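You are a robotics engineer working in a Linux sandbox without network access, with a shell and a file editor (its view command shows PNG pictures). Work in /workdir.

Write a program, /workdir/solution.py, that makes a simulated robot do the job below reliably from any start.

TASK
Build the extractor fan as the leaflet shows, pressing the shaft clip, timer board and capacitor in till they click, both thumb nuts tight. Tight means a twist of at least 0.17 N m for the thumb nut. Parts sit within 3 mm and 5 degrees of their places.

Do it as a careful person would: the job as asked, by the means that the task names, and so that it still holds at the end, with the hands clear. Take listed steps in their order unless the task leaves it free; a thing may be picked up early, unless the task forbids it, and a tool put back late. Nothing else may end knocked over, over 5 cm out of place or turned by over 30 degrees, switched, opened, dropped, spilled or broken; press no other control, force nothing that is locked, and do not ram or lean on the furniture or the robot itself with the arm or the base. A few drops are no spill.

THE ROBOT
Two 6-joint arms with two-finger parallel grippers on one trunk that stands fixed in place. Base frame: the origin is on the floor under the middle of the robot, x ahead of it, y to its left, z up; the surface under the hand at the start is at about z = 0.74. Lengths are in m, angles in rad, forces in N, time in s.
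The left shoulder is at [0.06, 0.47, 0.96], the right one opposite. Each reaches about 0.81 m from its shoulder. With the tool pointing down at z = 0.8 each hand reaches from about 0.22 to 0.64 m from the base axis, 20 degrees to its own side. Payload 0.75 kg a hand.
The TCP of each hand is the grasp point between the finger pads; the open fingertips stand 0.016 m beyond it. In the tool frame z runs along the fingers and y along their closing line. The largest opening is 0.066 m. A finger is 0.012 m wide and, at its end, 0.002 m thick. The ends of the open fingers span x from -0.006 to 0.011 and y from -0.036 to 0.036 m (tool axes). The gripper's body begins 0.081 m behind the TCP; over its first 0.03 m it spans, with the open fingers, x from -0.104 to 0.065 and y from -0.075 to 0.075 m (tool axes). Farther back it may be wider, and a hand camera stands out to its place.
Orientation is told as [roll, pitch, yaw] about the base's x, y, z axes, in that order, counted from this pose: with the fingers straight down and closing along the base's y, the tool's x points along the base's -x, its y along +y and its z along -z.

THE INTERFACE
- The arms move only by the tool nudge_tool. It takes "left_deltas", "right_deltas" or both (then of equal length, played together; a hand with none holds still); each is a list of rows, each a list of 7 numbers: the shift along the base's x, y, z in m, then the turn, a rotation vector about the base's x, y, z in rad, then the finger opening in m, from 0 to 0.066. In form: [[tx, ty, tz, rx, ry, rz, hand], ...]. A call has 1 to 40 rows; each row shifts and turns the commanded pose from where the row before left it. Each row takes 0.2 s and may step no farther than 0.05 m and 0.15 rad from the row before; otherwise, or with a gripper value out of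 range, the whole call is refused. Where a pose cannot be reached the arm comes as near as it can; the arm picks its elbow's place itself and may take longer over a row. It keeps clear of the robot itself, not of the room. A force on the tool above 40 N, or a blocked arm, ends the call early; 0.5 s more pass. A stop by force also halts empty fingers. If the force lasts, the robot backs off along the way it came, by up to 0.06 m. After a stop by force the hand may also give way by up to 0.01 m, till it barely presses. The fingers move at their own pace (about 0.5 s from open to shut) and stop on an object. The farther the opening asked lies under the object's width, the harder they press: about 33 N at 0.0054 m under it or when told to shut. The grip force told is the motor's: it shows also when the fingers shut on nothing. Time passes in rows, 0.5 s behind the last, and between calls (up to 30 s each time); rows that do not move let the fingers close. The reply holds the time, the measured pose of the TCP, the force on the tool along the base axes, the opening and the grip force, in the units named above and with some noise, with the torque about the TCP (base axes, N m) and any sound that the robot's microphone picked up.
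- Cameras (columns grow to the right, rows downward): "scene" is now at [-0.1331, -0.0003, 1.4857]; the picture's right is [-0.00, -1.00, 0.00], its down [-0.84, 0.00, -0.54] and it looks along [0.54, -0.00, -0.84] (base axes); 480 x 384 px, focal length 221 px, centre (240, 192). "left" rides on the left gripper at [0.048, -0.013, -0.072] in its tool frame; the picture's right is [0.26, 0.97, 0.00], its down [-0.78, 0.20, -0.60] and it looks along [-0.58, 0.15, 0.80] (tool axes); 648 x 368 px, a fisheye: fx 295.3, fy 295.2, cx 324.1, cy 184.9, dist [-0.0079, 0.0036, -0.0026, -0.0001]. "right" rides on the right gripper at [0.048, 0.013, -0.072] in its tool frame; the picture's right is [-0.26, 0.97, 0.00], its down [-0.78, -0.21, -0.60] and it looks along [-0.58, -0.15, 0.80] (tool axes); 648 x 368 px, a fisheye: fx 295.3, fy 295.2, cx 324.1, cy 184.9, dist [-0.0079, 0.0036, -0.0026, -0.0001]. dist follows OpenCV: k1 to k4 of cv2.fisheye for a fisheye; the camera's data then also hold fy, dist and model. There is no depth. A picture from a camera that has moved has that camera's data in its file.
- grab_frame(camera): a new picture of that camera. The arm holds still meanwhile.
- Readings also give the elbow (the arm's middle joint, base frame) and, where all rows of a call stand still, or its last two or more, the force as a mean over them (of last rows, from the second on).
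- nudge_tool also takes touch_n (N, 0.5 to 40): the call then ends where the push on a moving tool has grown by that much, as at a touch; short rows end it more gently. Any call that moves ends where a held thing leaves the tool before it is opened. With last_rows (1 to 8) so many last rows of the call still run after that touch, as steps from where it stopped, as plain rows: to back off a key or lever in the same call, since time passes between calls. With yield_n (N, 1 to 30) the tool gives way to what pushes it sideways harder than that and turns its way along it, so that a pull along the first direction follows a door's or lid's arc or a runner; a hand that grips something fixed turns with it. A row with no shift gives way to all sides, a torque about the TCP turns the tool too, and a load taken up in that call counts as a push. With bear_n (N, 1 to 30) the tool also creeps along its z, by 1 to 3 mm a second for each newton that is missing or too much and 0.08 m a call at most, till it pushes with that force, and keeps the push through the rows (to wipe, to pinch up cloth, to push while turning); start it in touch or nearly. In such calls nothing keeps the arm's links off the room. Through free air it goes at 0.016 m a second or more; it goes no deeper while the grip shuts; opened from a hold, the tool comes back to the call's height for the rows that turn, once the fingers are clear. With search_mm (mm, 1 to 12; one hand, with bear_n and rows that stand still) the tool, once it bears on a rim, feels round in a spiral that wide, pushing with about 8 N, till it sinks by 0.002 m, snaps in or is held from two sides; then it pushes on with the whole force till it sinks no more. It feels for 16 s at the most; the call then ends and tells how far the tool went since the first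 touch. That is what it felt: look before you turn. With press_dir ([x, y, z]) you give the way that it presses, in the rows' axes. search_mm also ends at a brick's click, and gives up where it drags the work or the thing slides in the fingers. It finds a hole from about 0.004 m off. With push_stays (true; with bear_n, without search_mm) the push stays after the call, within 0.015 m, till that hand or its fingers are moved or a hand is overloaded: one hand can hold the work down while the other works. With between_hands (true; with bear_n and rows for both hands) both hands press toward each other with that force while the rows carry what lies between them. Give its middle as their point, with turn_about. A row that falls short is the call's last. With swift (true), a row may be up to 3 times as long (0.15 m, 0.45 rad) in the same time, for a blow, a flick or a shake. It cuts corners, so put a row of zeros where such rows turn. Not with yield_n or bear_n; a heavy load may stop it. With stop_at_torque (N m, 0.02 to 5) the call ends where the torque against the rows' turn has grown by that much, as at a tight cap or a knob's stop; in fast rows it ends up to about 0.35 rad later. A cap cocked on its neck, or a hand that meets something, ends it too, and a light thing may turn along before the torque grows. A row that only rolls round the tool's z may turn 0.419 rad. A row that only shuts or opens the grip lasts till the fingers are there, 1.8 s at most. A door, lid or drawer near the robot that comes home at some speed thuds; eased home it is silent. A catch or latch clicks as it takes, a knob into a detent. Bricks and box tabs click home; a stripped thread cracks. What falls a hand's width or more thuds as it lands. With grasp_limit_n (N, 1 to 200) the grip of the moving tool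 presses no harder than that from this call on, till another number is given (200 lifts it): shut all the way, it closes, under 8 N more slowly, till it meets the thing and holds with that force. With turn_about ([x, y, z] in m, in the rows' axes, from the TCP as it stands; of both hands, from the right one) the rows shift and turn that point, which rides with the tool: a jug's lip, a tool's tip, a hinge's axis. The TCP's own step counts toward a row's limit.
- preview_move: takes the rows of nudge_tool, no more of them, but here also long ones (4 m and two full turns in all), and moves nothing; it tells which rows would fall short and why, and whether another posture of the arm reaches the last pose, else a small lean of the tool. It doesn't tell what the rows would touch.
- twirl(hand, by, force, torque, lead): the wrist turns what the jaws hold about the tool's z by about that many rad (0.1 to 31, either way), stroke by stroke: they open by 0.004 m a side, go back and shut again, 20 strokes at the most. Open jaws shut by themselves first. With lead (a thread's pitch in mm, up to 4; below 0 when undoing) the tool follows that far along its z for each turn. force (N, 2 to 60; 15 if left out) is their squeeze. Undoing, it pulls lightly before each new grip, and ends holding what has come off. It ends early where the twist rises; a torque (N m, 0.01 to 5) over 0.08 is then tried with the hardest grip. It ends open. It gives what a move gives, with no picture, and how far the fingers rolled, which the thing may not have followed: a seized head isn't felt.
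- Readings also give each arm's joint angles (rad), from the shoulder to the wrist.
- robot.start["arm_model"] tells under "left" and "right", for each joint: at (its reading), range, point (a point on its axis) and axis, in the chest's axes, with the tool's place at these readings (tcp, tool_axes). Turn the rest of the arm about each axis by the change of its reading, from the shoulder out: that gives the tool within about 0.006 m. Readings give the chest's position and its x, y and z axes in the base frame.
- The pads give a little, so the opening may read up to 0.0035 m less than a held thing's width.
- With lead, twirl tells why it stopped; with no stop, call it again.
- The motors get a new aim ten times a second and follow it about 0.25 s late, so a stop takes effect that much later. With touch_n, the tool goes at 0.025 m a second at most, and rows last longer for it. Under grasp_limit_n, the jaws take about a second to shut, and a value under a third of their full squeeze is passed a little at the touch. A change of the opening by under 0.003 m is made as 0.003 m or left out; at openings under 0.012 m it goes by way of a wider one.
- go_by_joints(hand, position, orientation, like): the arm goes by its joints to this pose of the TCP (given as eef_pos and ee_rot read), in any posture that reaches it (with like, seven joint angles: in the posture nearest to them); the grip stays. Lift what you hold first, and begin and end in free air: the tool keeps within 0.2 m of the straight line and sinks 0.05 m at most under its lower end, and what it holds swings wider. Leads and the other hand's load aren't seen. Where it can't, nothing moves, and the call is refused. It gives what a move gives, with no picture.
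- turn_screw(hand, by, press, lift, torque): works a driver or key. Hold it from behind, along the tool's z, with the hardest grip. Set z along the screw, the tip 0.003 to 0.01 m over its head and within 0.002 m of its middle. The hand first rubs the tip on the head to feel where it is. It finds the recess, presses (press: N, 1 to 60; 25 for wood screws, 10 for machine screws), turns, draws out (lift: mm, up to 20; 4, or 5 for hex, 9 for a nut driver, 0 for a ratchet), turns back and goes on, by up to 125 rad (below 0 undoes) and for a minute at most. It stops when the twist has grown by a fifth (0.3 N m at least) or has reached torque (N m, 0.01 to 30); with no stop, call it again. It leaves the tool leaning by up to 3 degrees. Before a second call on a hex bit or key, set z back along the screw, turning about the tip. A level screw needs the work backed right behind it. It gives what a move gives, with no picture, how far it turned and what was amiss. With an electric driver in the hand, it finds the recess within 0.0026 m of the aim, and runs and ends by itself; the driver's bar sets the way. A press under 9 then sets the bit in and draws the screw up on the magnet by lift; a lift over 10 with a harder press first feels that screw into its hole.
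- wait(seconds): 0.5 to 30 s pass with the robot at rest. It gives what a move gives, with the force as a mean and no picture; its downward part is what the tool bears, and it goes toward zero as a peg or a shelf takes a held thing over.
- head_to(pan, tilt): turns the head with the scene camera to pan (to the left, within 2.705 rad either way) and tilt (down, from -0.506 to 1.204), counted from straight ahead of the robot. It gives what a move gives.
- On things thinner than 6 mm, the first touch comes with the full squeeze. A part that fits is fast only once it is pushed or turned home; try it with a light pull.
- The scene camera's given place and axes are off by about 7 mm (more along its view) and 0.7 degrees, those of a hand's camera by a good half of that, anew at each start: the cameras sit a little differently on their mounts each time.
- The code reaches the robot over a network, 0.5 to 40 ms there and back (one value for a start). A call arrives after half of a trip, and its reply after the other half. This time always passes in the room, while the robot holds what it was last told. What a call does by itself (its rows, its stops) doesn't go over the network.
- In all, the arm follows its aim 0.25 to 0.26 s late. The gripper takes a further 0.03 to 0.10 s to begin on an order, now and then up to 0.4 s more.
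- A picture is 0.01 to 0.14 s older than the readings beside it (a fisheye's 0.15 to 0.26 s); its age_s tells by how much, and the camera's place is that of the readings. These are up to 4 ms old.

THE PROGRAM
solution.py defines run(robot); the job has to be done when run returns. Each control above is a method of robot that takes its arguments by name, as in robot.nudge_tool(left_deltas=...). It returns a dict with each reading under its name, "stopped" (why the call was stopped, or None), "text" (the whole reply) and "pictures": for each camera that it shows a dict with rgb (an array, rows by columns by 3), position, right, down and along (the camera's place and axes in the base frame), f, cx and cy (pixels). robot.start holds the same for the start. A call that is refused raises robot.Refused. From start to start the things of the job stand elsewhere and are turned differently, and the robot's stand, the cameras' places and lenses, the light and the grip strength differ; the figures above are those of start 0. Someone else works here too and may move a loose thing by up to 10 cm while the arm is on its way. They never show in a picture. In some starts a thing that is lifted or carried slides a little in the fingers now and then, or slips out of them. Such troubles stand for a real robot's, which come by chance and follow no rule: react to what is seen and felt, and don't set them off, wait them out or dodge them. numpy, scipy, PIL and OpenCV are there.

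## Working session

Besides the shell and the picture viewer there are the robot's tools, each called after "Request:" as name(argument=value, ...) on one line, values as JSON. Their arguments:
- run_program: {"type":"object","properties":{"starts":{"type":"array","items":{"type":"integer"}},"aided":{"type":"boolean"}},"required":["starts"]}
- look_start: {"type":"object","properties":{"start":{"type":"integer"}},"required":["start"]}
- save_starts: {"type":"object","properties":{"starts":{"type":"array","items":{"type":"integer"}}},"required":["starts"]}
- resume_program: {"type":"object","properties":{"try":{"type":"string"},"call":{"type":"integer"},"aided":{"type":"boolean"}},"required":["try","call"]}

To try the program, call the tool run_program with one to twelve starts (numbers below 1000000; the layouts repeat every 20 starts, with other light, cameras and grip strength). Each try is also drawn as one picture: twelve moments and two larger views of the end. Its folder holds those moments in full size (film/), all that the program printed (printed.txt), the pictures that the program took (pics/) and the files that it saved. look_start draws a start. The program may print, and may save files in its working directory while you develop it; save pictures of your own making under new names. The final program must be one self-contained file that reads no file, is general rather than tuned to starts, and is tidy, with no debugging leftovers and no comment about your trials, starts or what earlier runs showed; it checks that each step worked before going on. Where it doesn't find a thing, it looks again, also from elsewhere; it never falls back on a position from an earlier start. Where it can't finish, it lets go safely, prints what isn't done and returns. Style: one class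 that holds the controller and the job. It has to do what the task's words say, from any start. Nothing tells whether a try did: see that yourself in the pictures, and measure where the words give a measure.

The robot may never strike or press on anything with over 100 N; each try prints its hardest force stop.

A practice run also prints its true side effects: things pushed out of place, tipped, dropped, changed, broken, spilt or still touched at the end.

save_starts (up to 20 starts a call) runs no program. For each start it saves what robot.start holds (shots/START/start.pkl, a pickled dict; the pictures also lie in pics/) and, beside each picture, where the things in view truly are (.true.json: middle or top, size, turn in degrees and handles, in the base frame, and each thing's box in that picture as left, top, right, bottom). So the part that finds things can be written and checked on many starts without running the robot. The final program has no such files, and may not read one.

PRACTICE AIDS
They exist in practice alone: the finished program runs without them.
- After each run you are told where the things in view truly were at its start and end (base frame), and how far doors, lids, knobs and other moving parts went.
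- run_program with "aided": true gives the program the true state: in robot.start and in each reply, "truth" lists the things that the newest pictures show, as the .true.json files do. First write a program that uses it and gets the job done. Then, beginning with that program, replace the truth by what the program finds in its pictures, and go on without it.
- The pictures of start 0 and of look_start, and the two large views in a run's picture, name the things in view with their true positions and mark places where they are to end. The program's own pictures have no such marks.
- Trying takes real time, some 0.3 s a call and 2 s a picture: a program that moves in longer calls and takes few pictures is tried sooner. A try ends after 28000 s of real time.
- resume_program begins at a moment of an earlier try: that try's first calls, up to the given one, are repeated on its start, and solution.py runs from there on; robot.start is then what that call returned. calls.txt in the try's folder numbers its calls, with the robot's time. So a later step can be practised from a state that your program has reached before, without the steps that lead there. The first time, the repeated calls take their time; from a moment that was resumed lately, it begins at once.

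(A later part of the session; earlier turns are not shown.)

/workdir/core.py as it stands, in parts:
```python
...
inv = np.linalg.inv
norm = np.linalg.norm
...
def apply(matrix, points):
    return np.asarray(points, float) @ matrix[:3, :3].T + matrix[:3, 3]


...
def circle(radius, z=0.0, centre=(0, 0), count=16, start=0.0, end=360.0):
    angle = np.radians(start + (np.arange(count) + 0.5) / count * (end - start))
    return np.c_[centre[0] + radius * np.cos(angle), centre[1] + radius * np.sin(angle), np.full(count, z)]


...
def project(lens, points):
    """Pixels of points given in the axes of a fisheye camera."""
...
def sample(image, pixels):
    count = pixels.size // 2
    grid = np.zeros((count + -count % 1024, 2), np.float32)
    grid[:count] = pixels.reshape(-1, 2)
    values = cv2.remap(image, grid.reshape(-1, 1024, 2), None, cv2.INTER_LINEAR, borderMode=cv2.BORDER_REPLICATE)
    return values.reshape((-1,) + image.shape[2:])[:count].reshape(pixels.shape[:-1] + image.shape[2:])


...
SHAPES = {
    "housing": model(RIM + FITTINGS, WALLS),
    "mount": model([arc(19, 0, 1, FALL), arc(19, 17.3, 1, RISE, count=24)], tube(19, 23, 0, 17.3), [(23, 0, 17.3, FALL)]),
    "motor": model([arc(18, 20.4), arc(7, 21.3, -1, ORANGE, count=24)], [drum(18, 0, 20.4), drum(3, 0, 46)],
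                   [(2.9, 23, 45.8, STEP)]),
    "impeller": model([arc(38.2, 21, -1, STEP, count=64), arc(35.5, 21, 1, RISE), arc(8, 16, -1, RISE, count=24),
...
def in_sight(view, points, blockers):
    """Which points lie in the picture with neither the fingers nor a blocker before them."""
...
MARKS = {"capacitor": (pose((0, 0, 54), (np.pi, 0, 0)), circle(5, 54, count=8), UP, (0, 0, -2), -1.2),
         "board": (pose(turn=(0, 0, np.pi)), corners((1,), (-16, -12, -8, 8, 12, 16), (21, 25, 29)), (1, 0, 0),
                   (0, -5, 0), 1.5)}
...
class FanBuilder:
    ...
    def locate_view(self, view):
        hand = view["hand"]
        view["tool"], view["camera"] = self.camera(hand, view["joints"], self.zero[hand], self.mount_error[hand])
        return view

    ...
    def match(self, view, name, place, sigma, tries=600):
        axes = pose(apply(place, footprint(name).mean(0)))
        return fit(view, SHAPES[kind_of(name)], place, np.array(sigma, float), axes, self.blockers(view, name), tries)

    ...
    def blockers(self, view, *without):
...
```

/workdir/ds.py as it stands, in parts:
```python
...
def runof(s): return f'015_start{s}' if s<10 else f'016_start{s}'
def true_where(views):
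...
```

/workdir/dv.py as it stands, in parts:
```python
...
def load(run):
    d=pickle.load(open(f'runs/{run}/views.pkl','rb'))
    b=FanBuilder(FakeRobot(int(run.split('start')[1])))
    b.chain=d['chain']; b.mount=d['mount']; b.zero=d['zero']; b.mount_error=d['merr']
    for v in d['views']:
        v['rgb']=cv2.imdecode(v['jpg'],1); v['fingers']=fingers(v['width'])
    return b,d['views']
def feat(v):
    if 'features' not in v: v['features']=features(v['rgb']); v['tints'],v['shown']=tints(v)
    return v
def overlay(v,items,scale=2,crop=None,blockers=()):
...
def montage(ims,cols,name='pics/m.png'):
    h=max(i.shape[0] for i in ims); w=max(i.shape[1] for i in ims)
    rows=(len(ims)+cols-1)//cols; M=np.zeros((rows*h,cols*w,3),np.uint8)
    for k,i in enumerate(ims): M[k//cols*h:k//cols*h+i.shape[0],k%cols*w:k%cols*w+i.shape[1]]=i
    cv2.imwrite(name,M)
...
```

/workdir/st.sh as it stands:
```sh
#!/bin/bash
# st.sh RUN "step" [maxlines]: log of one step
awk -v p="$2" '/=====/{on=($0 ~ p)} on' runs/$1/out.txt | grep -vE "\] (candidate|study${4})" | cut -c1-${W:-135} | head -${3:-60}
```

```bash
cd /workdir && grep -vE "\] (candidate|study)" runs/031_start16/out.txt | cut -c1-200 | tail -32; cat dv.py
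```

```text
[0 0s] ===== find_parts
[60 132s] calibrated [2.98 2.74 1.65 2.38 1.74 1.99 1.97 2.35 4.22 1.94 2.8  1.66 5.07 3.1  2.94 4.57 1.57 2.18 2.98 2.51 1.95 3.01] [ 25.07  -0.13  -1.22 -48.33   5.34  44.45   0.56  -2.44   4.3 ] [ 
[60 132s] face capacitor -1 -0.26 0.49
[63 172s] face capacitor -1 -0.26 0.49
[63 172s] face capacitor -1 -0.02 0.5
[65 179s] face capacitor -1 -0.26 0.49
[65 179s] face capacitor -1 -0.02 0.5
[67 187s] face capacitor -1 -0.26 0.49
[67 187s] face capacitor -1 -0.02 0.5
[69 192s] face capacitor -1 -0.26 0.49
[69 192s] face capacitor -1 -0.02 0.5
[69 192s] FAILED it can't be seen which way round the capacitor lies
[70 198s] cpu 72.13
"dev helpers for offline work"
import pickle,sys,json,glob,cv2,numpy as np
from core import *
import core
np.set_printoptions(precision=2,suppress=True,linewidth=200)
class FakeRobot:
    def __init__(s,start): s.start=pickle.load(open(f'shots/{start%20}/start.pkl','rb'))
def load(run):
    d=pickle.load(open(f'runs/{run}/views.pkl','rb'))
    b=FanBuilder(FakeRobot(int(run.split('start')[1])))
    b.chain=d['chain']; b.mount=d['mount']; b.zero=d['zero']; b.mount_error=d['merr']
    for v in d['views']:
        v['rgb']=cv2.imdecode(v['jpg'],1); v['fingers']=fingers(v['width'])
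    return b,d['views']
def feat(v):
    if 'features' not in v: v['features']=features(v['rgb']); v['tints'],v['shown']=tints(v)
    return v
def overlay(v,items,scale=2,crop=None,blockers=()):
    im=cv2.resize(v['rgb'][...,::-1],None,fx=scale,fy=scale,interpolation=cv2.INTER_CUBIC)
    allp=[]
    for k,(shape,place) in enumerate(items):
        e=visible_edges(v,shape,place,blockers)
        p=project(v['lens'],apply(inv(v['camera']),e[:,:3])); allp.append(p)
        for u in (p+0.5)*scale-0.5: cv2.circle(im,(int(u[0]*16),int(u[1]*16)),12,[(0,0,255),(0,255,0),(255,0,255)][k%3],-1,cv2.LINE_AA,4)
    if crop is not None:
        c=np.vstack(allp).mean(0)*scale if crop is not None and len(np.vstack(allp)) else np.array([324,184])*scale
        im=cv2.getRectSubPix(im,(crop[0],crop[1]),(float(c[0]),float(c[1])))
    return im[::-1,::-1]
def montage(ims,cols,name='pics/m.png'):
    h=max(i.shape[0] for i in ims); w=max(i.shape[1] for i in ims)
    rows=(len(ims)+cols-1)//cols; M=np.zeros((rows*h,cols*w,3),np.uint8)
    for k,i in enumerate(ims): M[k//cols*h:k//cols*h+i.shape[0],k%cols*w:k%cols*w+i.shape[1]]=i
    cv2.imwrite(name,M)
def ortho(v,T,z,xr,yr,s=4,grid=10):
    xs=np.arange(xr[0],xr[1],1/s); ys=np.arange(yr[1],yr[0],-1/s); X,Y=np.meshgrid(xs,ys)
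    P=apply(inv(v['camera'])@T,np.dstack([X,Y,np.full_like(X,z)]).reshape(-1,3)); u=project(v['lens'],P).reshape(X.shape+(2,)).astype(np.float32)
    im=cv2.remap(v['rgb'][...,::-1].copy(),u,None,cv2.INTER_CUBIC)
    if grid:
        for x in range(int(np.ceil(xr[0]/grid))*grid,int(xr[1]),grid):
            for y in range(int(np.ceil(yr[0]/grid))*grid,int(yr[1]),grid): cv2.circle(im,(int((x-xr[0])*s),int((yr[1]-y)*s)),3 if x==0 or y==0 else 1,(0,0,255),-1)
    return im
def show(run,ns,scale=0.9,cols=2,crop=None,name='pics/m.png'):
    b,V=load(run); ims=[]
    for v in V:
        if v['n'] in ns:
            im=np.ascontiguousarray(overlay(v,[(SHAPES[kind_of(n)],T) for n,T in v.get('fits',[])],scale,crop if v.get('fits') else None) if v.get('fits') or not crop else cv2.getRectSubPix(overlay(v,[],scale),crop,(324*scale,184*scale)))
            cv2.putText(im,str(v['n']),(3,15),0,.55,(0,255,255),2); ims.append(im)
    montage(ims,cols,name)
if __name__=='__main__':
    a=sys.argv; show(a[1],eval(a[2]),*map(eval,a[3:]))
```

```bash
cd /workdir && cat ds.py && cat > t55.py <<'EOF'
from dv import *
b,V=load('031_start16')
ims=[]
for v in V:
    if v['n']<61: continue
    feat(v); P=v['where']['capacitor']
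    b.where=v['where']; b.fitted=[]
    f=b.match(v,'capacitor',P,(5,5,1,.5,.5,2))
    print(v['n'],v['hand'],f['match'],f['change'][:3],v['camera'][:3,3],[ (apply(inv(pl),v['camera'][:3,3])-(0,0,54)) for pl in (P,P@MARKS['capacitor'][0])])
    ims.append(np.ascontiguousarray(overlay(v,[(SHAPES['capacitor'],f['place'])],1)))
print({k:w[:3,3] for k,w in V[-1]['where'].items()})
montage(ims,2)
EOF
python3 t55.py
```

```text
"dataset helpers: survey runs of all 20 layouts"
from dv import *
NAMES={'fan housing':'housing','draught flap':'flap','rubber motor mount':'mount','fan motor':'motor','blue impeller':'impeller','grey inlet ring':'ring','round lint filter':'filter','grille cover':'cover','red shaft clip':'clip','timer board':'board','capacitor':'capacitor','thumb nut':'nut','small slotted holder':'holder'}
def runof(s): return f'015_start{s}' if s<10 else f'016_start{s}'
def true_where(views):
    W={}
    for v in views:
        for t in v['truth']:
            n=NAMES.get(t['name'])
            if not n: continue
            c=np.array(t['centre'])*1000; yaw=np.radians(t['yaw'])
            T=flat(c[0],c[1],yaw,750. if n in('flap','board') else TABLE)
            if n=='housing': T=T@pose((0,-11.5,0))
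            if n=='capacitor': T=T@pose(turn=(0,0,np.pi))@LYING
            if n=='board': T=T@pose((-5.5,0,0),(0,0.02,0))
            if n=='nut': n='nut 1' if 'nut 1' not in W or norm(W['nut 1'][:2,3]-T[:2,3])<5 else 'nut 2'
            W.setdefault(n,T)
    return W
def data(s):
    b,V=load(runof(s)); st=pickle.load(open(f'runs/{runof(s)}/state60.pkl','rb'))
    b.sightings=st['sightings']; return b,V,true_where(V)
def layouts():
    try: return pickle.load(open('layouts.pkl','rb'))
    except FileNotFoundError:
        L={s:data(s)[2] for s in range(20)}; pickle.dump(L,open('layouts.pkl','wb')); return L
63 left 0.9301860207154672 [-0.36 -0.02 -0.  ] [370.23 104.22 928.46] [array([-175.86,  -18.01, -156.39]), array([-175.86,   18.01,  102.39])]
65 left 0.8068183647886789 [-1.28 -0.58  0.05] [579.9  242.68 935.7 ] [array([-183.29,  156.95,   23.96]), array([-183.29, -156.95,  -77.96])]
67 left 0.9767544220988671 [-1.04 -0.5   0.26] [288.81 126.14 921.69] [array([-169.  ,  -11.57, -240.46]), array([-169.  ,   11.57,  186.46])]
69 left 0.8597077765597786 [-0.83 -0.5  -0.38] [465.74 125.2  939.08] [array([-186.58,   20.32,  -66.44]), array([-186.58,  -20.32,   12.44])]
{'housing': array([361.68, 131.9 , 740.  ]), 'cover': array([ 602.57, -125.83,  740.82]), 'board': array([474.15, -68.27, 749.99]), 'flap': array([428.01, -58.34, 749.97]), 'ring': array([501.74, 362.45, 740.02]), 'impeller': array([344.72, 479.03, 740.53]), 'filter': array([ 462.14, -247.69,  740.26]), 'capacitor': array([474.01, 102.96, 752.5 ]), 'mount': array([318.5 , -45.59, 739.85]), 'clip': array([578.72, 481.83, 739.96]), 'nut 1': array([557.  , 151.94, 740.1 ]), 'nut 2': array([511.02, 245.05, 740.02]), 'motor': array([356.3 , 360.71, 739.89]), 'holder': array([451.08, -63.3 , 740.  ])}
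```

View /workdir/pics/m.png

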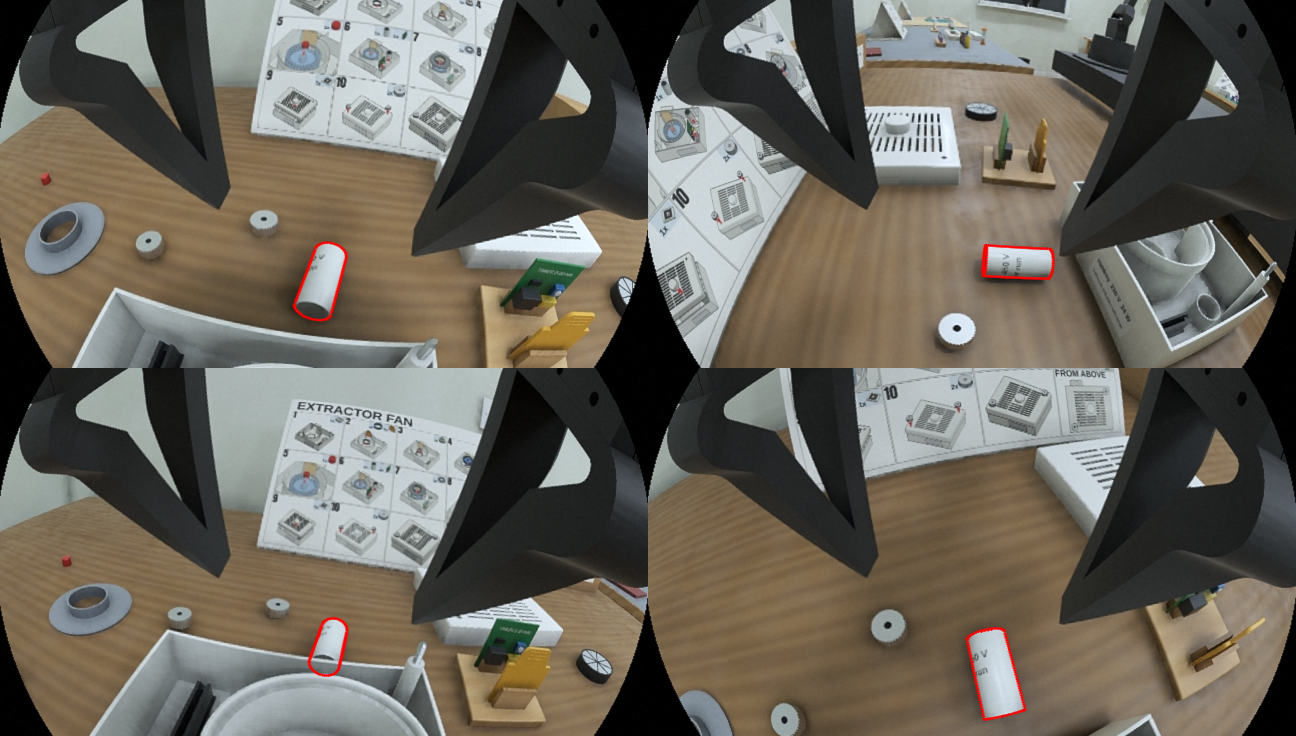

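```bash
cd /workdir && ls runs | tr '\n' ' ' && cat > t56.py <<'EOF'
from ds import *
import glob
rows=[];crops={1:[],-1:[]}
runs=[runof(s) for s in range(20)]+[r.split('/')[1] for r in sorted(glob.glob('runs/03[01]_*'))]
for run in runs:
    try: b,V=load(run)
    except Exception as e: print(run,e); continue
    V=[v for v in V if v['n']<75]
    W=true_where(V)
    if 'capacitor' not in W: continue
    st=sorted(glob.glob(f'runs/{run}/state*.pkl'),key=lambda f:int(f.split('state')[1][:-4]))
    b.where=W; b.fitted=[]
    if run[:3]>='030': off=V[-1]['where']['housing']@inv(W['housing']); b.where={k:off@w for k,w in W.items()}
    for v in V:
        b.locate_view(v)
        P=b.where['capacitor']
        if not in_sight(v,apply(P,[(0,0,27)]),[]).all() or norm(v['camera'][:3,3]-P[:3,3])>420: continue
        feat(v); f=b.match(v,'capacitor',P,(6,6,1,.5,.5,2))
        if f['match']<0.45: continue
        for sign,pl in ((1,f['place']),(-1,f['place']@MARKS['capacitor'][0])):
            pts=circle(5,54,count=8); sight=apply(inv(pl),v['camera'][:3,3])-(0,0,54)
            c=sight[2]/norm(sight)
            if c>0.2 and in_sight(v,apply(pl,pts),b.blockers(v,'capacitor')).all():
                px=lambda p:project(v['lens'],apply(inv(v['camera'])@pl,p))
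                t=np.median(sample(v['tints'],px(pts)),0)
                rows.append((run,v['n'],sign,c,norm(sight),*t))
                u=px(np.array([[0,0,40.]]))[0]
                im=cv2.resize(cv2.getRectSubPix(v['rgb'][...,::-1].copy(),(60,60),tuple(map(float,u))),None,fx=2,fy=2)[::-1,::-1].copy()
                cv2.putText(im,'%.2f'%t[2],(2,12),0,.45,(0,255,255),1); crops[sign].append((t[2],im))
        for k in('features','tints','shown'): v.pop(k)
pickle.dump(rows,open('cap_rows.pkl','wb'))
for s in(1,-1):
    r=np.array([x[3:] for x in rows if x[2]==s]); print(s,len(r)); print(np.percentile(r,[0,5,25,50,75,95,100],axis=0))
ims=[]
for s in(1,-1):
    c=sorted(crops[s],key=lambda x:x[0]); ims+=[c[int(i)][1] for i in np.linspace(0,len(c)-1,20)]
montage(ims,10)
EOF
timeout 570 python3 t56.py
```

```text
002_start1 003_start18 004_start19 005_start12 005_start16 005_start17 006_start16 007_start1 007_start12 007_start16 007_start19 008_start12 008_start16 008_start19 009_start16 010_start12 010_start16 011_start12 012_start12 013_start12 014_start12 015_start0 015_start1 015_start2 015_start3 015_start4 015_start5 015_start6 015_start7 015_start8 015_start9 016_start10 016_start11 016_start12 016_start13 016_start14 016_start15 016_start16 016_start17 016_start18 016_start19 017_start0 018_start0 019_start0 020_start0 021_start0 022_start1 022_start2 022_start3 022_start4 023_start4 024_start5 024_start6 024_start7 024_start8 025_start7 026_start7 027_start11 027_start15 027_start5 027_start8 028_start11 028_start8 029_start5 030_start10 030_start11 030_start15 030_start8 031_start12 031_start13 031_start14 031_start15 031_start16 031_start9 032_start14 Traceback (most recent call last):
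  File "/workdir/t56.py", line 13, in <module>
    if run[:3]>='030': off=V[-1]['where']['housing']@inv(W['housing']); b.where={k:off@w for k,w in W.items()}
                           ~~~~~~~~~~~~~~^^^^^^^^^^^
KeyError: 'housing'
```

View /workdir/pics/m.png

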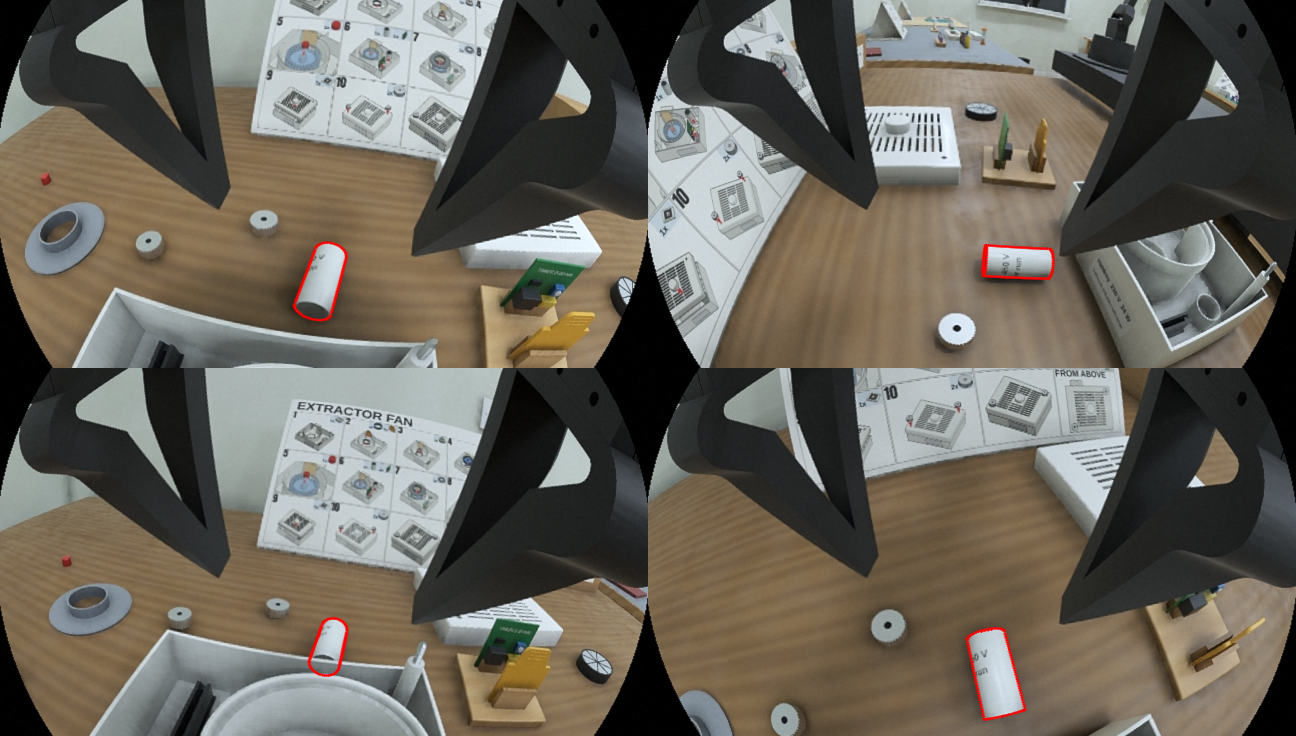

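```bash
cd /workdir && sed -i "s/if 'capacitor' not in W: continue/if 'capacitor' not in W or run[:3]>='030' and (not V or 'housing' not in V[-1]['where'] or 'housing' not in W or V[0]['n']>10): continue/; s/V=\[v for v in V if v\['n'\]<75\]/V=[v for v in V if v['n']<75 and not v['held']['left'] and not v['held']['right']]/" t56.py && timeout 570 python3 t56.py
```

```text
1 19
[[  0.23 241.54  -0.42  -0.07  -1.41]
 [  0.26 253.45  -0.41  -0.06  -1.39]
 [  0.35 311.84  -0.4   -0.05  -1.15]
 [  0.58 356.87  -0.26  -0.03  -1.05]
 [  0.63 381.    -0.18  -0.01  -0.93]
 [  0.82 390.09  -0.05   0.    -0.59]
 [  0.83 392.8   -0.04   0.    -0.38]]
-1 101
[[  0.21 199.41  -0.54  -0.07  -0.59]
 [  0.24 226.21  -0.53  -0.06  -0.32]
 [  0.31 280.81  -0.51  -0.05   0.  ]
 [  0.52 319.08  -0.43  -0.04   0.28]
 [  0.66 374.29  -0.38  -0.04   0.41]
 [  0.78 409.81  -0.33  -0.02   0.45]
 [  0.8  419.96  -0.19   0.     0.69]]
```

View /workdir/pics/m.png

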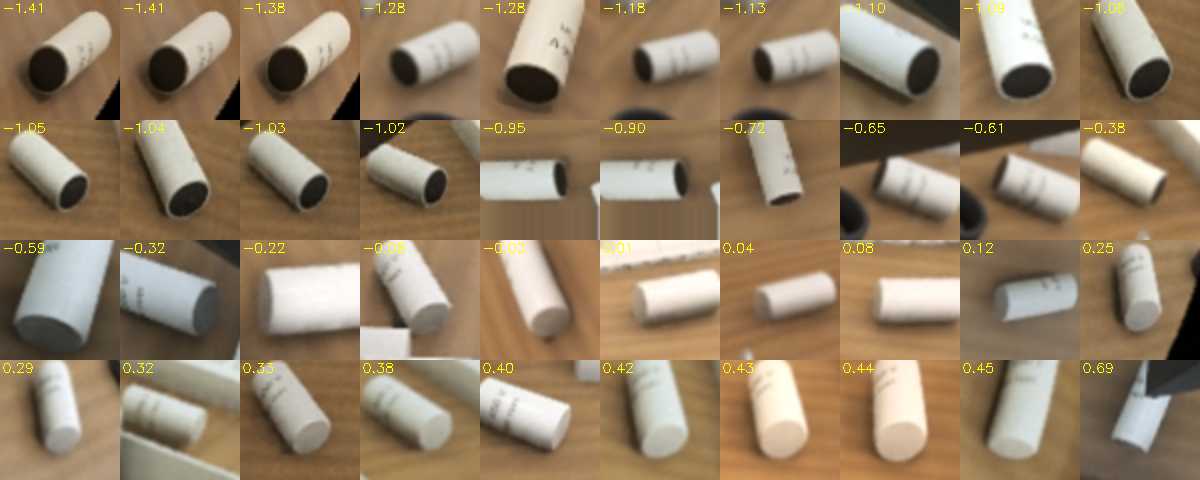

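```bash
cd /workdir && python3 -c "
import pickle,numpy as np
R=pickle.load(open('cap_rows.pkl','rb'))
for r in R:
    if r[2]==1 or r[-1]<-0.15: print(r[0],r[1],r[2],*['%.2f'%x for x in r[3:]])
"; sed -n '/capacitor/,+6p' src/b_shapes.py | head -30
```

```text
015_start4 29 1 0.23 389.79 -0.35 -0.05 -0.38
015_start4 46 1 0.62 312.24 -0.41 -0.05 -1.04
015_start4 48 1 0.65 294.53 -0.41 -0.06 -1.06
015_start4 56 1 0.58 384.49 -0.40 -0.06 -1.02
015_start4 58 1 0.59 356.87 -0.40 -0.07 -1.05
015_start4 60 1 0.58 354.44 -0.42 -0.05 -1.03
015_start7 18 1 0.27 392.80 -0.22 -0.04 -0.72
016_start12 20 1 0.36 385.09 -0.29 -0.01 -0.90
016_start13 43 1 0.83 312.84 -0.04 0.00 -1.41
016_start14 31 1 0.28 372.11 -0.23 -0.04 -0.65
016_start14 41 1 0.52 374.16 -0.18 -0.03 -1.13
016_start16 37 -1 0.47 261.84 -0.43 -0.02 -0.46
016_start16 41 -1 0.50 269.62 -0.40 -0.03 -0.33
016_start16 50 -1 0.27 235.47 -0.33 -0.04 -0.27
016_start16 52 -1 0.25 280.81 -0.34 -0.05 -0.39
030_start8 65 1 0.55 260.62 -0.23 -0.02 -1.10
031_start12 20 1 0.35 384.37 -0.27 -0.01 -0.95
031_start13 43 1 0.82 311.43 -0.05 0.00 -1.38
031_start13 65 1 0.63 241.54 -0.16 -0.01 -1.28
031_start14 31 1 0.28 377.63 -0.26 -0.03 -0.61
031_start14 41 1 0.52 374.93 -0.17 -0.01 -1.18
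031_start14 63 1 0.64 334.11 -0.15 -0.01 -1.28
031_start16 35 -1 0.63 281.08 -0.51 -0.04 -0.25
031_start16 37 -1 0.47 260.58 -0.42 -0.02 -0.46
031_start16 39 -1 0.58 279.28 -0.41 -0.02 -0.24
031_start16 41 -1 0.49 269.28 -0.40 -0.03 -0.32
031_start16 50 -1 0.27 236.53 -0.34 -0.04 -0.22
031_start16 52 -1 0.26 281.81 -0.37 -0.05 -0.28
031_start16 63 -1 0.50 204.05 -0.40 -0.02 -0.59
031_start9 62 1 0.65 254.78 -0.40 -0.06 -1.09
    "capacitor": model([arc(11, 54, 1, RISE, count=32)], [drum(12.5, 0, 54)], [(12.7, 0, 54, STEP)]),
    "ring": model([arc(53.2, 2.4, count=64), arc(24.95, 14, 1.2, BAR), arc(23.75, 0)],
                  [*tube(23.8, 26.1, 0, 14), *tube(24, 53, 0, 2.4)]),
    "filter": model([arc(26.5, 14, -1, RISE, count=64)], [drum(29, 0, 14)], [(29, 0, 14, FALL)]),
    "nut": model([arc(12.2, 14, -1, RISE), arc(2.4, 14, 1, RISE, count=12)], [drum(12, 0, 14)]),
    "flap": model([], [box((-22.7, 22.7), (-1.5, 1.5), (0, 44.5)), box((-13, 13), (-1.5, 1.5), (0, 62))],
                  outlines=[plate(FLAP_BORDER, (0, 1.5, 0), ORANGE)]),
```

```bash
cd /workdir && grep -h "face capacitor" runs/0[23]*/out.txt | awk '{print $5,$6,$7}' | sort | uniq -c | sort -k4 -n | tail -8; W=170 ./st.sh 031_start15 "install capacitor" 400 | grep -E "route|LOST|found again|grip|pressed|inserted|SLID|seated|TRUE" | cut -c1-150 | head -70
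```

```text
      1 1 0.76 0.66
      1 1 0.99 0.66
      1 1 -1.0 0.67
      1 -1 -1.0 0.7
      1 -1 -1.0 0.71
      1 1 -1.0 0.72
      1 -1 -1.0 0.8
      1 1 1.0 0.81
[554 881s] route capacitor left 73 23.54 [480.  327.  752.5] False
[568 907s] LOST capacitor
[570 910s] found again capacitor [ 2.33  6.11 -0.48]
[573 925s] route capacitor left 3 13.68 [466.5  276.62 752.5 ] False
[580 946s] LOST capacitor
[583 957s] found again capacitor [12.16 20.21  0.48]
[589 977s] route capacitor left 3 13.65 [466.5  276.62 752.5 ] False
[592 994s] LOST capacitor
[595 1006s] found again capacitor [ -6.84 -15.9   -0.04]
[601 1025s] route capacitor left 21 14.27 [526.5  216.62 752.5 ] False
[604 1042s] LOST capacitor
[607 1053s] found again capacitor [ -1.65 -19.62   0.1 ]
[609 1062s] route capacitor left 73 24.8 [480.  327.  752.5] False
[624 1093s] LOST capacitor
[627 1104s] found again capacitor [ 43.3  -28.26   0.19]
[633 1124s] route capacitor left 21 14.47 [526.5  216.62 752.5 ] False
[646 1153s] grip capacitor 23.4 30.4 [-2.48  0.43 -0.61  0.   -0.01 -0.  ]
[647 1155s] LOST capacitor
[650 1166s] found again capacitor [ 29.19 -11.28  12.92]
[655 1187s] route capacitor left 23 12.86 [466.5  276.62 752.5 ] False
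[657 1196s] LOST capacitor
[660 1207s] found again capacitor [-20.56  60.69  -0.18]
[667 1232s] route capacitor left 25 11.17 [466.5  216.62 752.5 ] False
[679 1253s] grip capacitor 23.4 29.7 [ 0.36 -0.54  0.52 -0.   -0.   -0.  ]
[688 1269s] route capacitor left 16 7.52 [420. 240. 740.] False
[699 1293s] grip capacitor 23.4 29.7 [-0.2  -0.06  0.12 -0.   -0.    0.  ]
[709 1312s] route capacitor left 0 2.7 [370.19 149.27 744.43] True
[720 1325s] grip capacitor 23.4 30.1 [ 0.39 -0.95  0.36  0.01 -0.   -0.01]
[744 1356s] inserted capacitor [0. 0. 0.] 9.23
[748 1362s] pressed capacitor 0.91 True
[752 1367s] seated capacitor [ 0.12 -0.06  0.55] 1.38
[752 1367s] TRUE capacitor [59.98 25.32 31.  ] 27 1 H (array([321., 108., 782.]), 34.0)
```

```bash
cd /workdir && W=170 ./st.sh 031_start15 "install capacitor" 60 | cut -c1-150; python3 tv.py 031_start15 capacitor 550 680 | head -50; cat tv.py
```

```text
[554 881s] ===== install capacitor
[554 881s] route capacitor left 73 23.54 [480.  327.  752.5] False
[556 892s] spot capacitor [0.88 0.48 0.13] [0.   0.13 0.06] found 95 match 0.92
[560 896s] spot capacitor [ 0.21 -0.29 -0.29] [-0.   -0.06 -0.08] found 105 match 0.89
[568 907s] LOST capacitor
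[570 910s] found again capacitor [ 2.33  6.11 -0.48]
[570 910s] face capacitor -1 -1.0 0.53
[573 925s] face capacitor -1 -1.0 0.53
[573 925s] face capacitor -1 -1.0 0.54
[573 925s] route capacitor left 3 13.68 [466.5  276.62 752.5 ] False
[576 942s] spot capacitor [ -5.25 -14.99   0.15] [0.   0.   0.04] found 107 match 0.91
[580 946s] spot capacitor [-1.16 -2.1  -0.72] [-0.01 -0.02  0.48] found 8 match 0.07
[580 946s] LOST capacitor
[583 957s] found again capacitor [12.16 20.21  0.48]
[585 966s] face capacitor -1 -1.0 0.48
[587 971s] face capacitor -1 -1.0 0.48
[589 977s] face capacitor -1 -1.0 0.48
[589 977s] face capacitor -1 -1.0 0.8
[589 977s] route capacitor left 3 13.65 [466.5  276.62 752.5 ] False
[592 994s] spot capacitor [6.55 4.98 0.16] [-0.   -0.   -0.74] found 34 match 0.29
[592 994s] LOST capacitor
[595 1006s] found again capacitor [ -6.84 -15.9   -0.04]
[597 1015s] face capacitor -1 -1.0 0.47
[599 1019s] face capacitor -1 -1.0 0.47
[601 1025s] face capacitor -1 -1.0 0.47
[601 1025s] face capacitor -1 -1.0 0.7
[601 1025s] route capacitor left 21 14.27 [526.5  216.62 752.5 ] False
[604 1042s] spot capacitor [ 0.88 -8.94 -0.09] [0.01 0.01 3.06] found 31 match 0.26
[604 1042s] LOST capacitor
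[607 1053s] found again capacitor [ -1.65 -19.62   0.1 ]
[607 1053s] face capacitor -1 -1.0 0.34
[609 1062s] face capacitor -1 -1.0 0.34
[609 1062s] face capacitor -1 -1.0 0.6
[609 1062s] route capacitor left 73 24.8 [480.  327.  752.5] False
[612 1079s] spot capacitor [ 0.2  -0.67 -0.6 ] [ 0.02  0.07 -0.19] found 102 match 0.86
[616 1082s] spot capacitor [-0.17  0.3  -0.05] [0.02 0.07 0.06] found 107 match 0.91
[624 1093s] LOST capacitor
[627 1104s] found again capacitor [ 43.3  -28.26   0.19]
[629 1112s] face capacitor 1 -1.0 0.5
[631 1118s] face capacitor -1 -1.0 0.51
[633 1124s] face capacitor -1 -1.0 0.51
[633 1124s] face capacitor -1 -1.0 0.65
[633 1124s] route capacitor left 21 14.47 [526.5  216.62 752.5 ] False
[636 1141s] spot capacitor [ 1.45 -2.37  0.06] [0.09 0.1  0.28] found 109 match 0.92
[640 1145s] spot capacitor [-0.38  0.28 -0.31] [0.07 0.08 0.11] found 107 match 0.90
[646 1153s] grip capacitor 23.4 30.4 [-2.48  0.43 -0.61  0.   -0.01 -0.  ]
[647 1155s]   !! nudge_tool stopped in row 8 (left hand): the held thing left the tool; the commanded pose is now the measured one ['stopped in row 8 
[647 1155s] LOST capacitor
[650 1166s] found again capacitor [ 29.19 -11.28  12.92]
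[653 1183s] face capacitor 1 -1.0 0.66
[655 1187s] face capacitor -1 -1.0 0.66
[655 1187s] face capacitor -1 -1.0 0.38
[655 1187s] route capacitor left 23 12.86 [466.5  276.62 752.5 ] False
[657 1196s] spot capacitor [-0.4  -3.2   0.02] [ 0.    0.   -0.71] found 4 match 0.04
[657 1196s] LOST capacitor
[660 1207s] found again capacitor [-20.56  60.69  -0.18]
[663 1223s] face capacitor -1 -1.0 0.51
[665 1227s] face capacitor -1 -1.0 0.51
[667 1232s] face capacitor -1 -1.0 0.51
[667 1232s] face capacitor -1 -1.0 0.71
554  left  capacitor [ 163.2 -220.4   12. ] yaw 180.0 tilt 90
570  left  capacitor [ 161.  -223.7   12. ] yaw 64.0 tilt 90
576  left  capacitor [ 147.6 -232.8   13. ] yaw -115.0 tilt 90
580  left  capacitor [ 169.6 -223.5   12. ] yaw 60.0 tilt 90
583  right  capacitor [ 166.2 -224.9   13. ] yaw 60.0 tilt 90
592  left  capacitor [ 152.3 -234.8   12. ] yaw -121.0 tilt 90
604  left  capacitor [ 145.3 -246.9   12. ] yaw -106.0 tilt 90
627  right  capacitor [ 142.8 -248.9   13. ] yaw -131.0 tilt 90
650  right  capacitor [ 148.2 -224.8   13. ] yaw 46.0 tilt 90
657  left  capacitor [ 159.9 -162.7   13. ] yaw -143.0 tilt 90
"python3 tv.py RUN part[,part] [from to] : true place relative to the housing in each view"
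import sys,pickle,numpy as np
from core import *
np.set_printoptions(precision=1,suppress=True)
d=pickle.load(open(f'runs/{sys.argv[1]}/views.pkl','rb')); lo,hi=(map(int,sys.argv[3:5]) if len(sys.argv)>3 else (0,9999)); last=None
for v in d['views']:
    if not lo<=v['n']<=hi: continue
    H=[t for t in v['truth'] if t['name']=='fan housing']; out=[]
    for p in sys.argv[2].split(','):
        for t in v['truth']:
            if p in t['name']:
                c=np.array(t['centre'])*1000
                if H and p!='housing':
                    h=np.array(H[0]['centre'])*1000; T=flat(h[0],h[1],np.radians(H[0]['yaw']))@pose((0,-11.5,0)); c=apply(inv(T),c)
                out.append(f"{p} {c} yaw {t['yaw']} tilt {t['tilt']}")
    if out!=last: print(v['n'],v['hand'],*out,sep='  ')
    last=out
```

```bash
cd /workdir && grep -h -B3 -A1 "left the tool" runs/0[23]*/out.txt | grep -E "left the tool|grip|hold|lower|bear" | cut -c1-120; grep -l "left the tool" runs/*/out.txt; W=150 ./st.sh 031_start9 "fasten nut 1" 30
```

```text
[842 1489s]   !! nudge_tool stopped in row 4 (right hand): the held thing left the tool; the commanded pose is now the m
[890 1543s]   !! nudge_tool stopped in row 4 (right hand): the held thing left the tool; the commanded pose is now the m
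[249 468s] grip motor 5.1 26.1 [-0.55 -0.39  0.42 -0.   -0.    0.  ]
[250 470s]   !! nudge_tool stopped in row 8 (left hand): the held thing left the tool; the commanded pose is now the mea
[659 1079s] grip nut 1 22.8 26.0 [-2.32  0.75 -1.67 -0.   -0.01 -0.  ]
[661 1081s] hold nut 1 [ 0.26 -0.05  0.83] [ 0.    0.36 -0.  ] found 28 match 0.64 slid [ 0.2  -0.05  0.98] [ 0.   0.6 -
[662 1083s]   !! nudge_tool stopped in row 6 (left hand): the held thing left the tool; the commanded pose is now the me
[646 1153s] grip capacitor 23.4 30.4 [-2.48  0.43 -0.61  0.   -0.01 -0.  ]
[647 1155s]   !! nudge_tool stopped in row 8 (left hand): the held thing left the tool; the commanded pose is now the me
[665 1083s] grip nut 1 22.4 29.2 [-0.12 -0.61  0.58  0.   -0.   -0.  ]
[667 1085s] hold nut 1 [-0.21 -0.09 -0.25] [ 0.07  0.23 -0.01] found 38 match 0.82 slid [-0.11 -0.06 -0.44] [ 0.09  0.59
[668 1087s]   !! nudge_tool stopped in row 5 (right hand): the held thing left the tool; the commanded pose is now the m
runs/013_start12/out.txt
runs/014_start12/out.txt
runs/019_start0/out.txt
runs/020_start0/out.txt
runs/021_start0/out.txt
runs/030_start10/out.txt
runs/031_start15/out.txt
runs/031_start9/out.txt
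[629 1021s] ===== fasten nut 1
[629 1021s] route nut 1 left 1 4.81 [450.   0. 740.] False
[632 1033s] spot nut 1 [-0.48  0.06  0.18] [0.01 0.   0.  ] found 54 match 0.91
[636 1037s] spot nut 1 [-0.1   0.05 -0.05] [0.02 0.01 0.  ] found 51 match 0.86
[642 1044s] grip nut 1 22.9 29.4 [ 0.59  0.44 -0.42  0.    0.   -0.  ]
[644 1046s] hold nut 1 [-0.19  0.26 -0.43] [ 0.01  0.09 -0.01] found 40 match 0.87 slid [ 0.16  0.16 -0.97] [ 0.    0.66 -0.01] found 41 match 0.88
[644 1046s] inhand nut 1 below tcp 12.96 tilt 0 0.33 err [0.   0.   0.33] w 22.9
[646 1051s] hold nut 1 [-0.2   0.27 -0.38] [ 0.05  0.24 -0.02] found 41 match 0.90 slid [ 0.14  0.16 -0.91] [ 0.04  0.9  -0.02] found 43 match 0.91
[646 1051s] inhand nut 1 below tcp 13.48 tilt 0 0.49 err [0.  0.  0.8] w 22.9
[648 1054s] lower [-0.22 -0.03  3.43] [-0.31, 0.48, 0.8]
[649 1056s] lower [ 1.74 -1.89  3.6 ] [0.73, -1.02, 0.41]
[650 1057s] lower [ 1.16 -1.27  3.62] [-2.94, 2.74, 2.85]
[652 1060s] route nut 1 right 1 2.5 [ 365.02 -140.16  816.77] True
[655 1072s] spot nut 1 [ 1.33 -1.73 -0.14] [-0.02 -0.   -0.  ] found 54 match 0.90
[659 1075s] spot nut 1 [0.07 0.31 0.04] [-0.01  0.01 -0.  ] found 54 match 0.90
[665 1083s] grip nut 1 22.4 29.2 [-0.12 -0.61  0.58  0.   -0.   -0.  ]
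[667 1085s] hold nut 1 [-0.21 -0.09 -0.25] [ 0.07  0.23 -0.01] found 38 match 0.82 slid [-0.11 -0.06 -0.44] [ 0.09  0.59 -0.02] found 38 match 0.82
[667 1085s] inhand nut 1 below tcp 11.75 tilt 1 0.84 err [ 0.   0.  -0.2] w 22.4
[668 1087s]   !! nudge_tool stopped in row 5 (right hand): the held thing left the tool; the commanded pose is now the measured one ['stopped in row 5
[668 1087s] LOST nut 1
[670 1089s] found again nut 1 [ 10.85 -39.95  -0.04]
[670 1089s] route nut 1 right 1 2.32 [ 365.02 -140.16  816.77] True
[672 1093s] spot nut 1 [-0.32 -1.6  -0.16] [ 0.01 -0.    0.  ] found 22 match 0.36
[672 1093s] LOST nut 1
[674 1096s] found again nut 1 [-0.37 -0.57 -0.1 ]
[674 1096s] route nut 1 right 1 2.32 [ 365.02 -140.16  816.77] True
[676 1100s] spot nut 1 [ 0.21 -1.17 -0.14] [-0.01 -0.    0.  ] found 23 match 0.39
[676 1100s] LOST nut 1
[678 1103s] found again nut 1 [ 0.16 -0.18  0.02]
[678 1103s] route nut 1 right 1 2.32 [ 365.02 -140.16  816.77] True
```

```bash
cd /workdir && W=150 ./st.sh 031_start9 "fasten nut 1" 200 | sed -n '31,200p' | grep -vE "turn|lower|bear" | head -30; python3 tv.py 031_start9 nut 660 760 | head -12; python3 dv.py 031_start9 "(659,670,672,680,684)" 4 3 "(400,300)"
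```

```text
[680 1106s] spot nut 1 [-0.74 -1.59 -0.26] [-0.02  0.    0.  ] found 26 match 0.43
[684 1110s] spot nut 1 [ 0.18 -0.22 -0.19] [-0.01 -0.01  0.  ] found 21 match 0.35
[690 1118s] grip nut 1 22.1 29.1 [-1.09 -0.49 -0.61  0.   -0.    0.  ]
[692 1120s] hold nut 1 [0.09 0.22 0.28] [-0.01  0.03 -0.  ] found 15 match 0.32 slid [-1.22  0.11  1.43] [ 0.    2.39 -0.  ] found 22 match 0.51
[694 1122s] hold again nut 1 [0.08 0.19 0.26] [ 0.01  0.04 -0.  ] found 14 match 0.31 slid [-0.13  0.16  0.05] [ 0.02  0.15 -0.01] found 19 match 0.43
[694 1122s] inhand nut 1 below tcp 12.71 tilt 180 0.45 err [ 0.    0.   -1.15] w 22.1
[696 1126s] hold nut 1 [0.04 0.12 0.25] [ 0.01  0.14 -0.  ] found 14 match 0.30 slid [-1.01  0.06  1.88] [ 0.02 -1.02 -0.01] found 15 match 0.35
[696 1126s] inhand nut 1 below tcp 13.51 tilt 179 0.84 err [-2.4  -1.74 -0.32] w 22.1
[696 1126s] spot cover [-0.46 -0.31  0.53] [-0.37  0.   -0.03] found 225 match 0.83
[704 1134s] hold nut 1 [ 0.14 -0.02  0.15] [-0.01 -0.05  0.  ] found 9 match 0.20 slid [-0.96  0.06  1.77] [ 0.02 -0.55 -0.  ] found 12 match 0.27
[704 1134s] inhand nut 1 below tcp 12.92 tilt 179 0.16 err [-1.4  -1.75 -0.91] w 22.1
[704 1134s] spot cover [-0.14 -0.2  -0.18] [-0.11  0.03  0.03] found 191 match 0.81
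[712 1145s] inserted nut 1 [0. 0. 0.] -1.47
[715 1150s] pressed nut 1 -1.57 False
[719 1154s] spot cover [ 1.1   1.17 -0.09] [-0.01  0.12  0.58] found 186 match 0.82
[719 1154s] spot nut 1 [-1.09 -0.18 -0.32] [-0.16  0.07  0.  ] found 21 match 0.35
[719 1154s] seated nut 1 [ 0.47 -1.08 -1.8 ] 0.35
[722 1164s] spot cover [ 0.51 -0.38  0.31] [ 0.37  0.04 -0.14] found 262 match 0.80
[729 1172s] brace left 0.09 0.4 3.9 [ 0.19  0.03 -0.05]
[732 1180s] spot cover [ 0.53  0.44 -0.22] [-0.31  0.03 -0.13] found 280 match 0.83
[852 1425s] tightened nut 1 [0.02 0.02 0.26 0.35] 0.35
[852 1425s] TRUE nut 1 [75.17 59.82 79.  ] 15 180 H (array([316., -68., 782.]), -91.0)
667  right  nut [-63.4 146.4  34. ] yaw 85.0 tilt 1  nut [-428.  121.    7.] yaw 178.0 tilt 0
670  right  nut [-26.6 160.1   7. ] yaw -43.0 tilt 180
672  right  nut [-26.6 160.1   7. ] yaw -43.0 tilt 180  nut [-428.  121.    7.] yaw 178.0 tilt 0
674  right  nut [-26.6 160.1   7. ] yaw -43.0 tilt 180
676  right  nut [-26.6 160.1   7. ] yaw -43.0 tilt 180  nut [-428.  121.    7.] yaw 178.0 tilt 0
678  right  nut [-26.6 160.1   7. ] yaw -43.0 tilt 180
680  right  nut [-26.6 160.1   7. ] yaw -43.0 tilt 180  nut [-428.  121.    7.] yaw 178.0 tilt 0
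684  right  nut [-26.6 160.1   7. ] yaw -43.0 tilt 180
692  right  nut [-25.6 160.1  38. ] yaw -40.0 tilt 180
694  right  nut [-26.6 161.1  68. ] yaw -40.0 tilt 180
696  right  nut [ 69.1  65.7 120. ] yaw -70.0 tilt 179
704  right  nut [71.1 63.7 98. ] yaw -71.0 tilt 179
```

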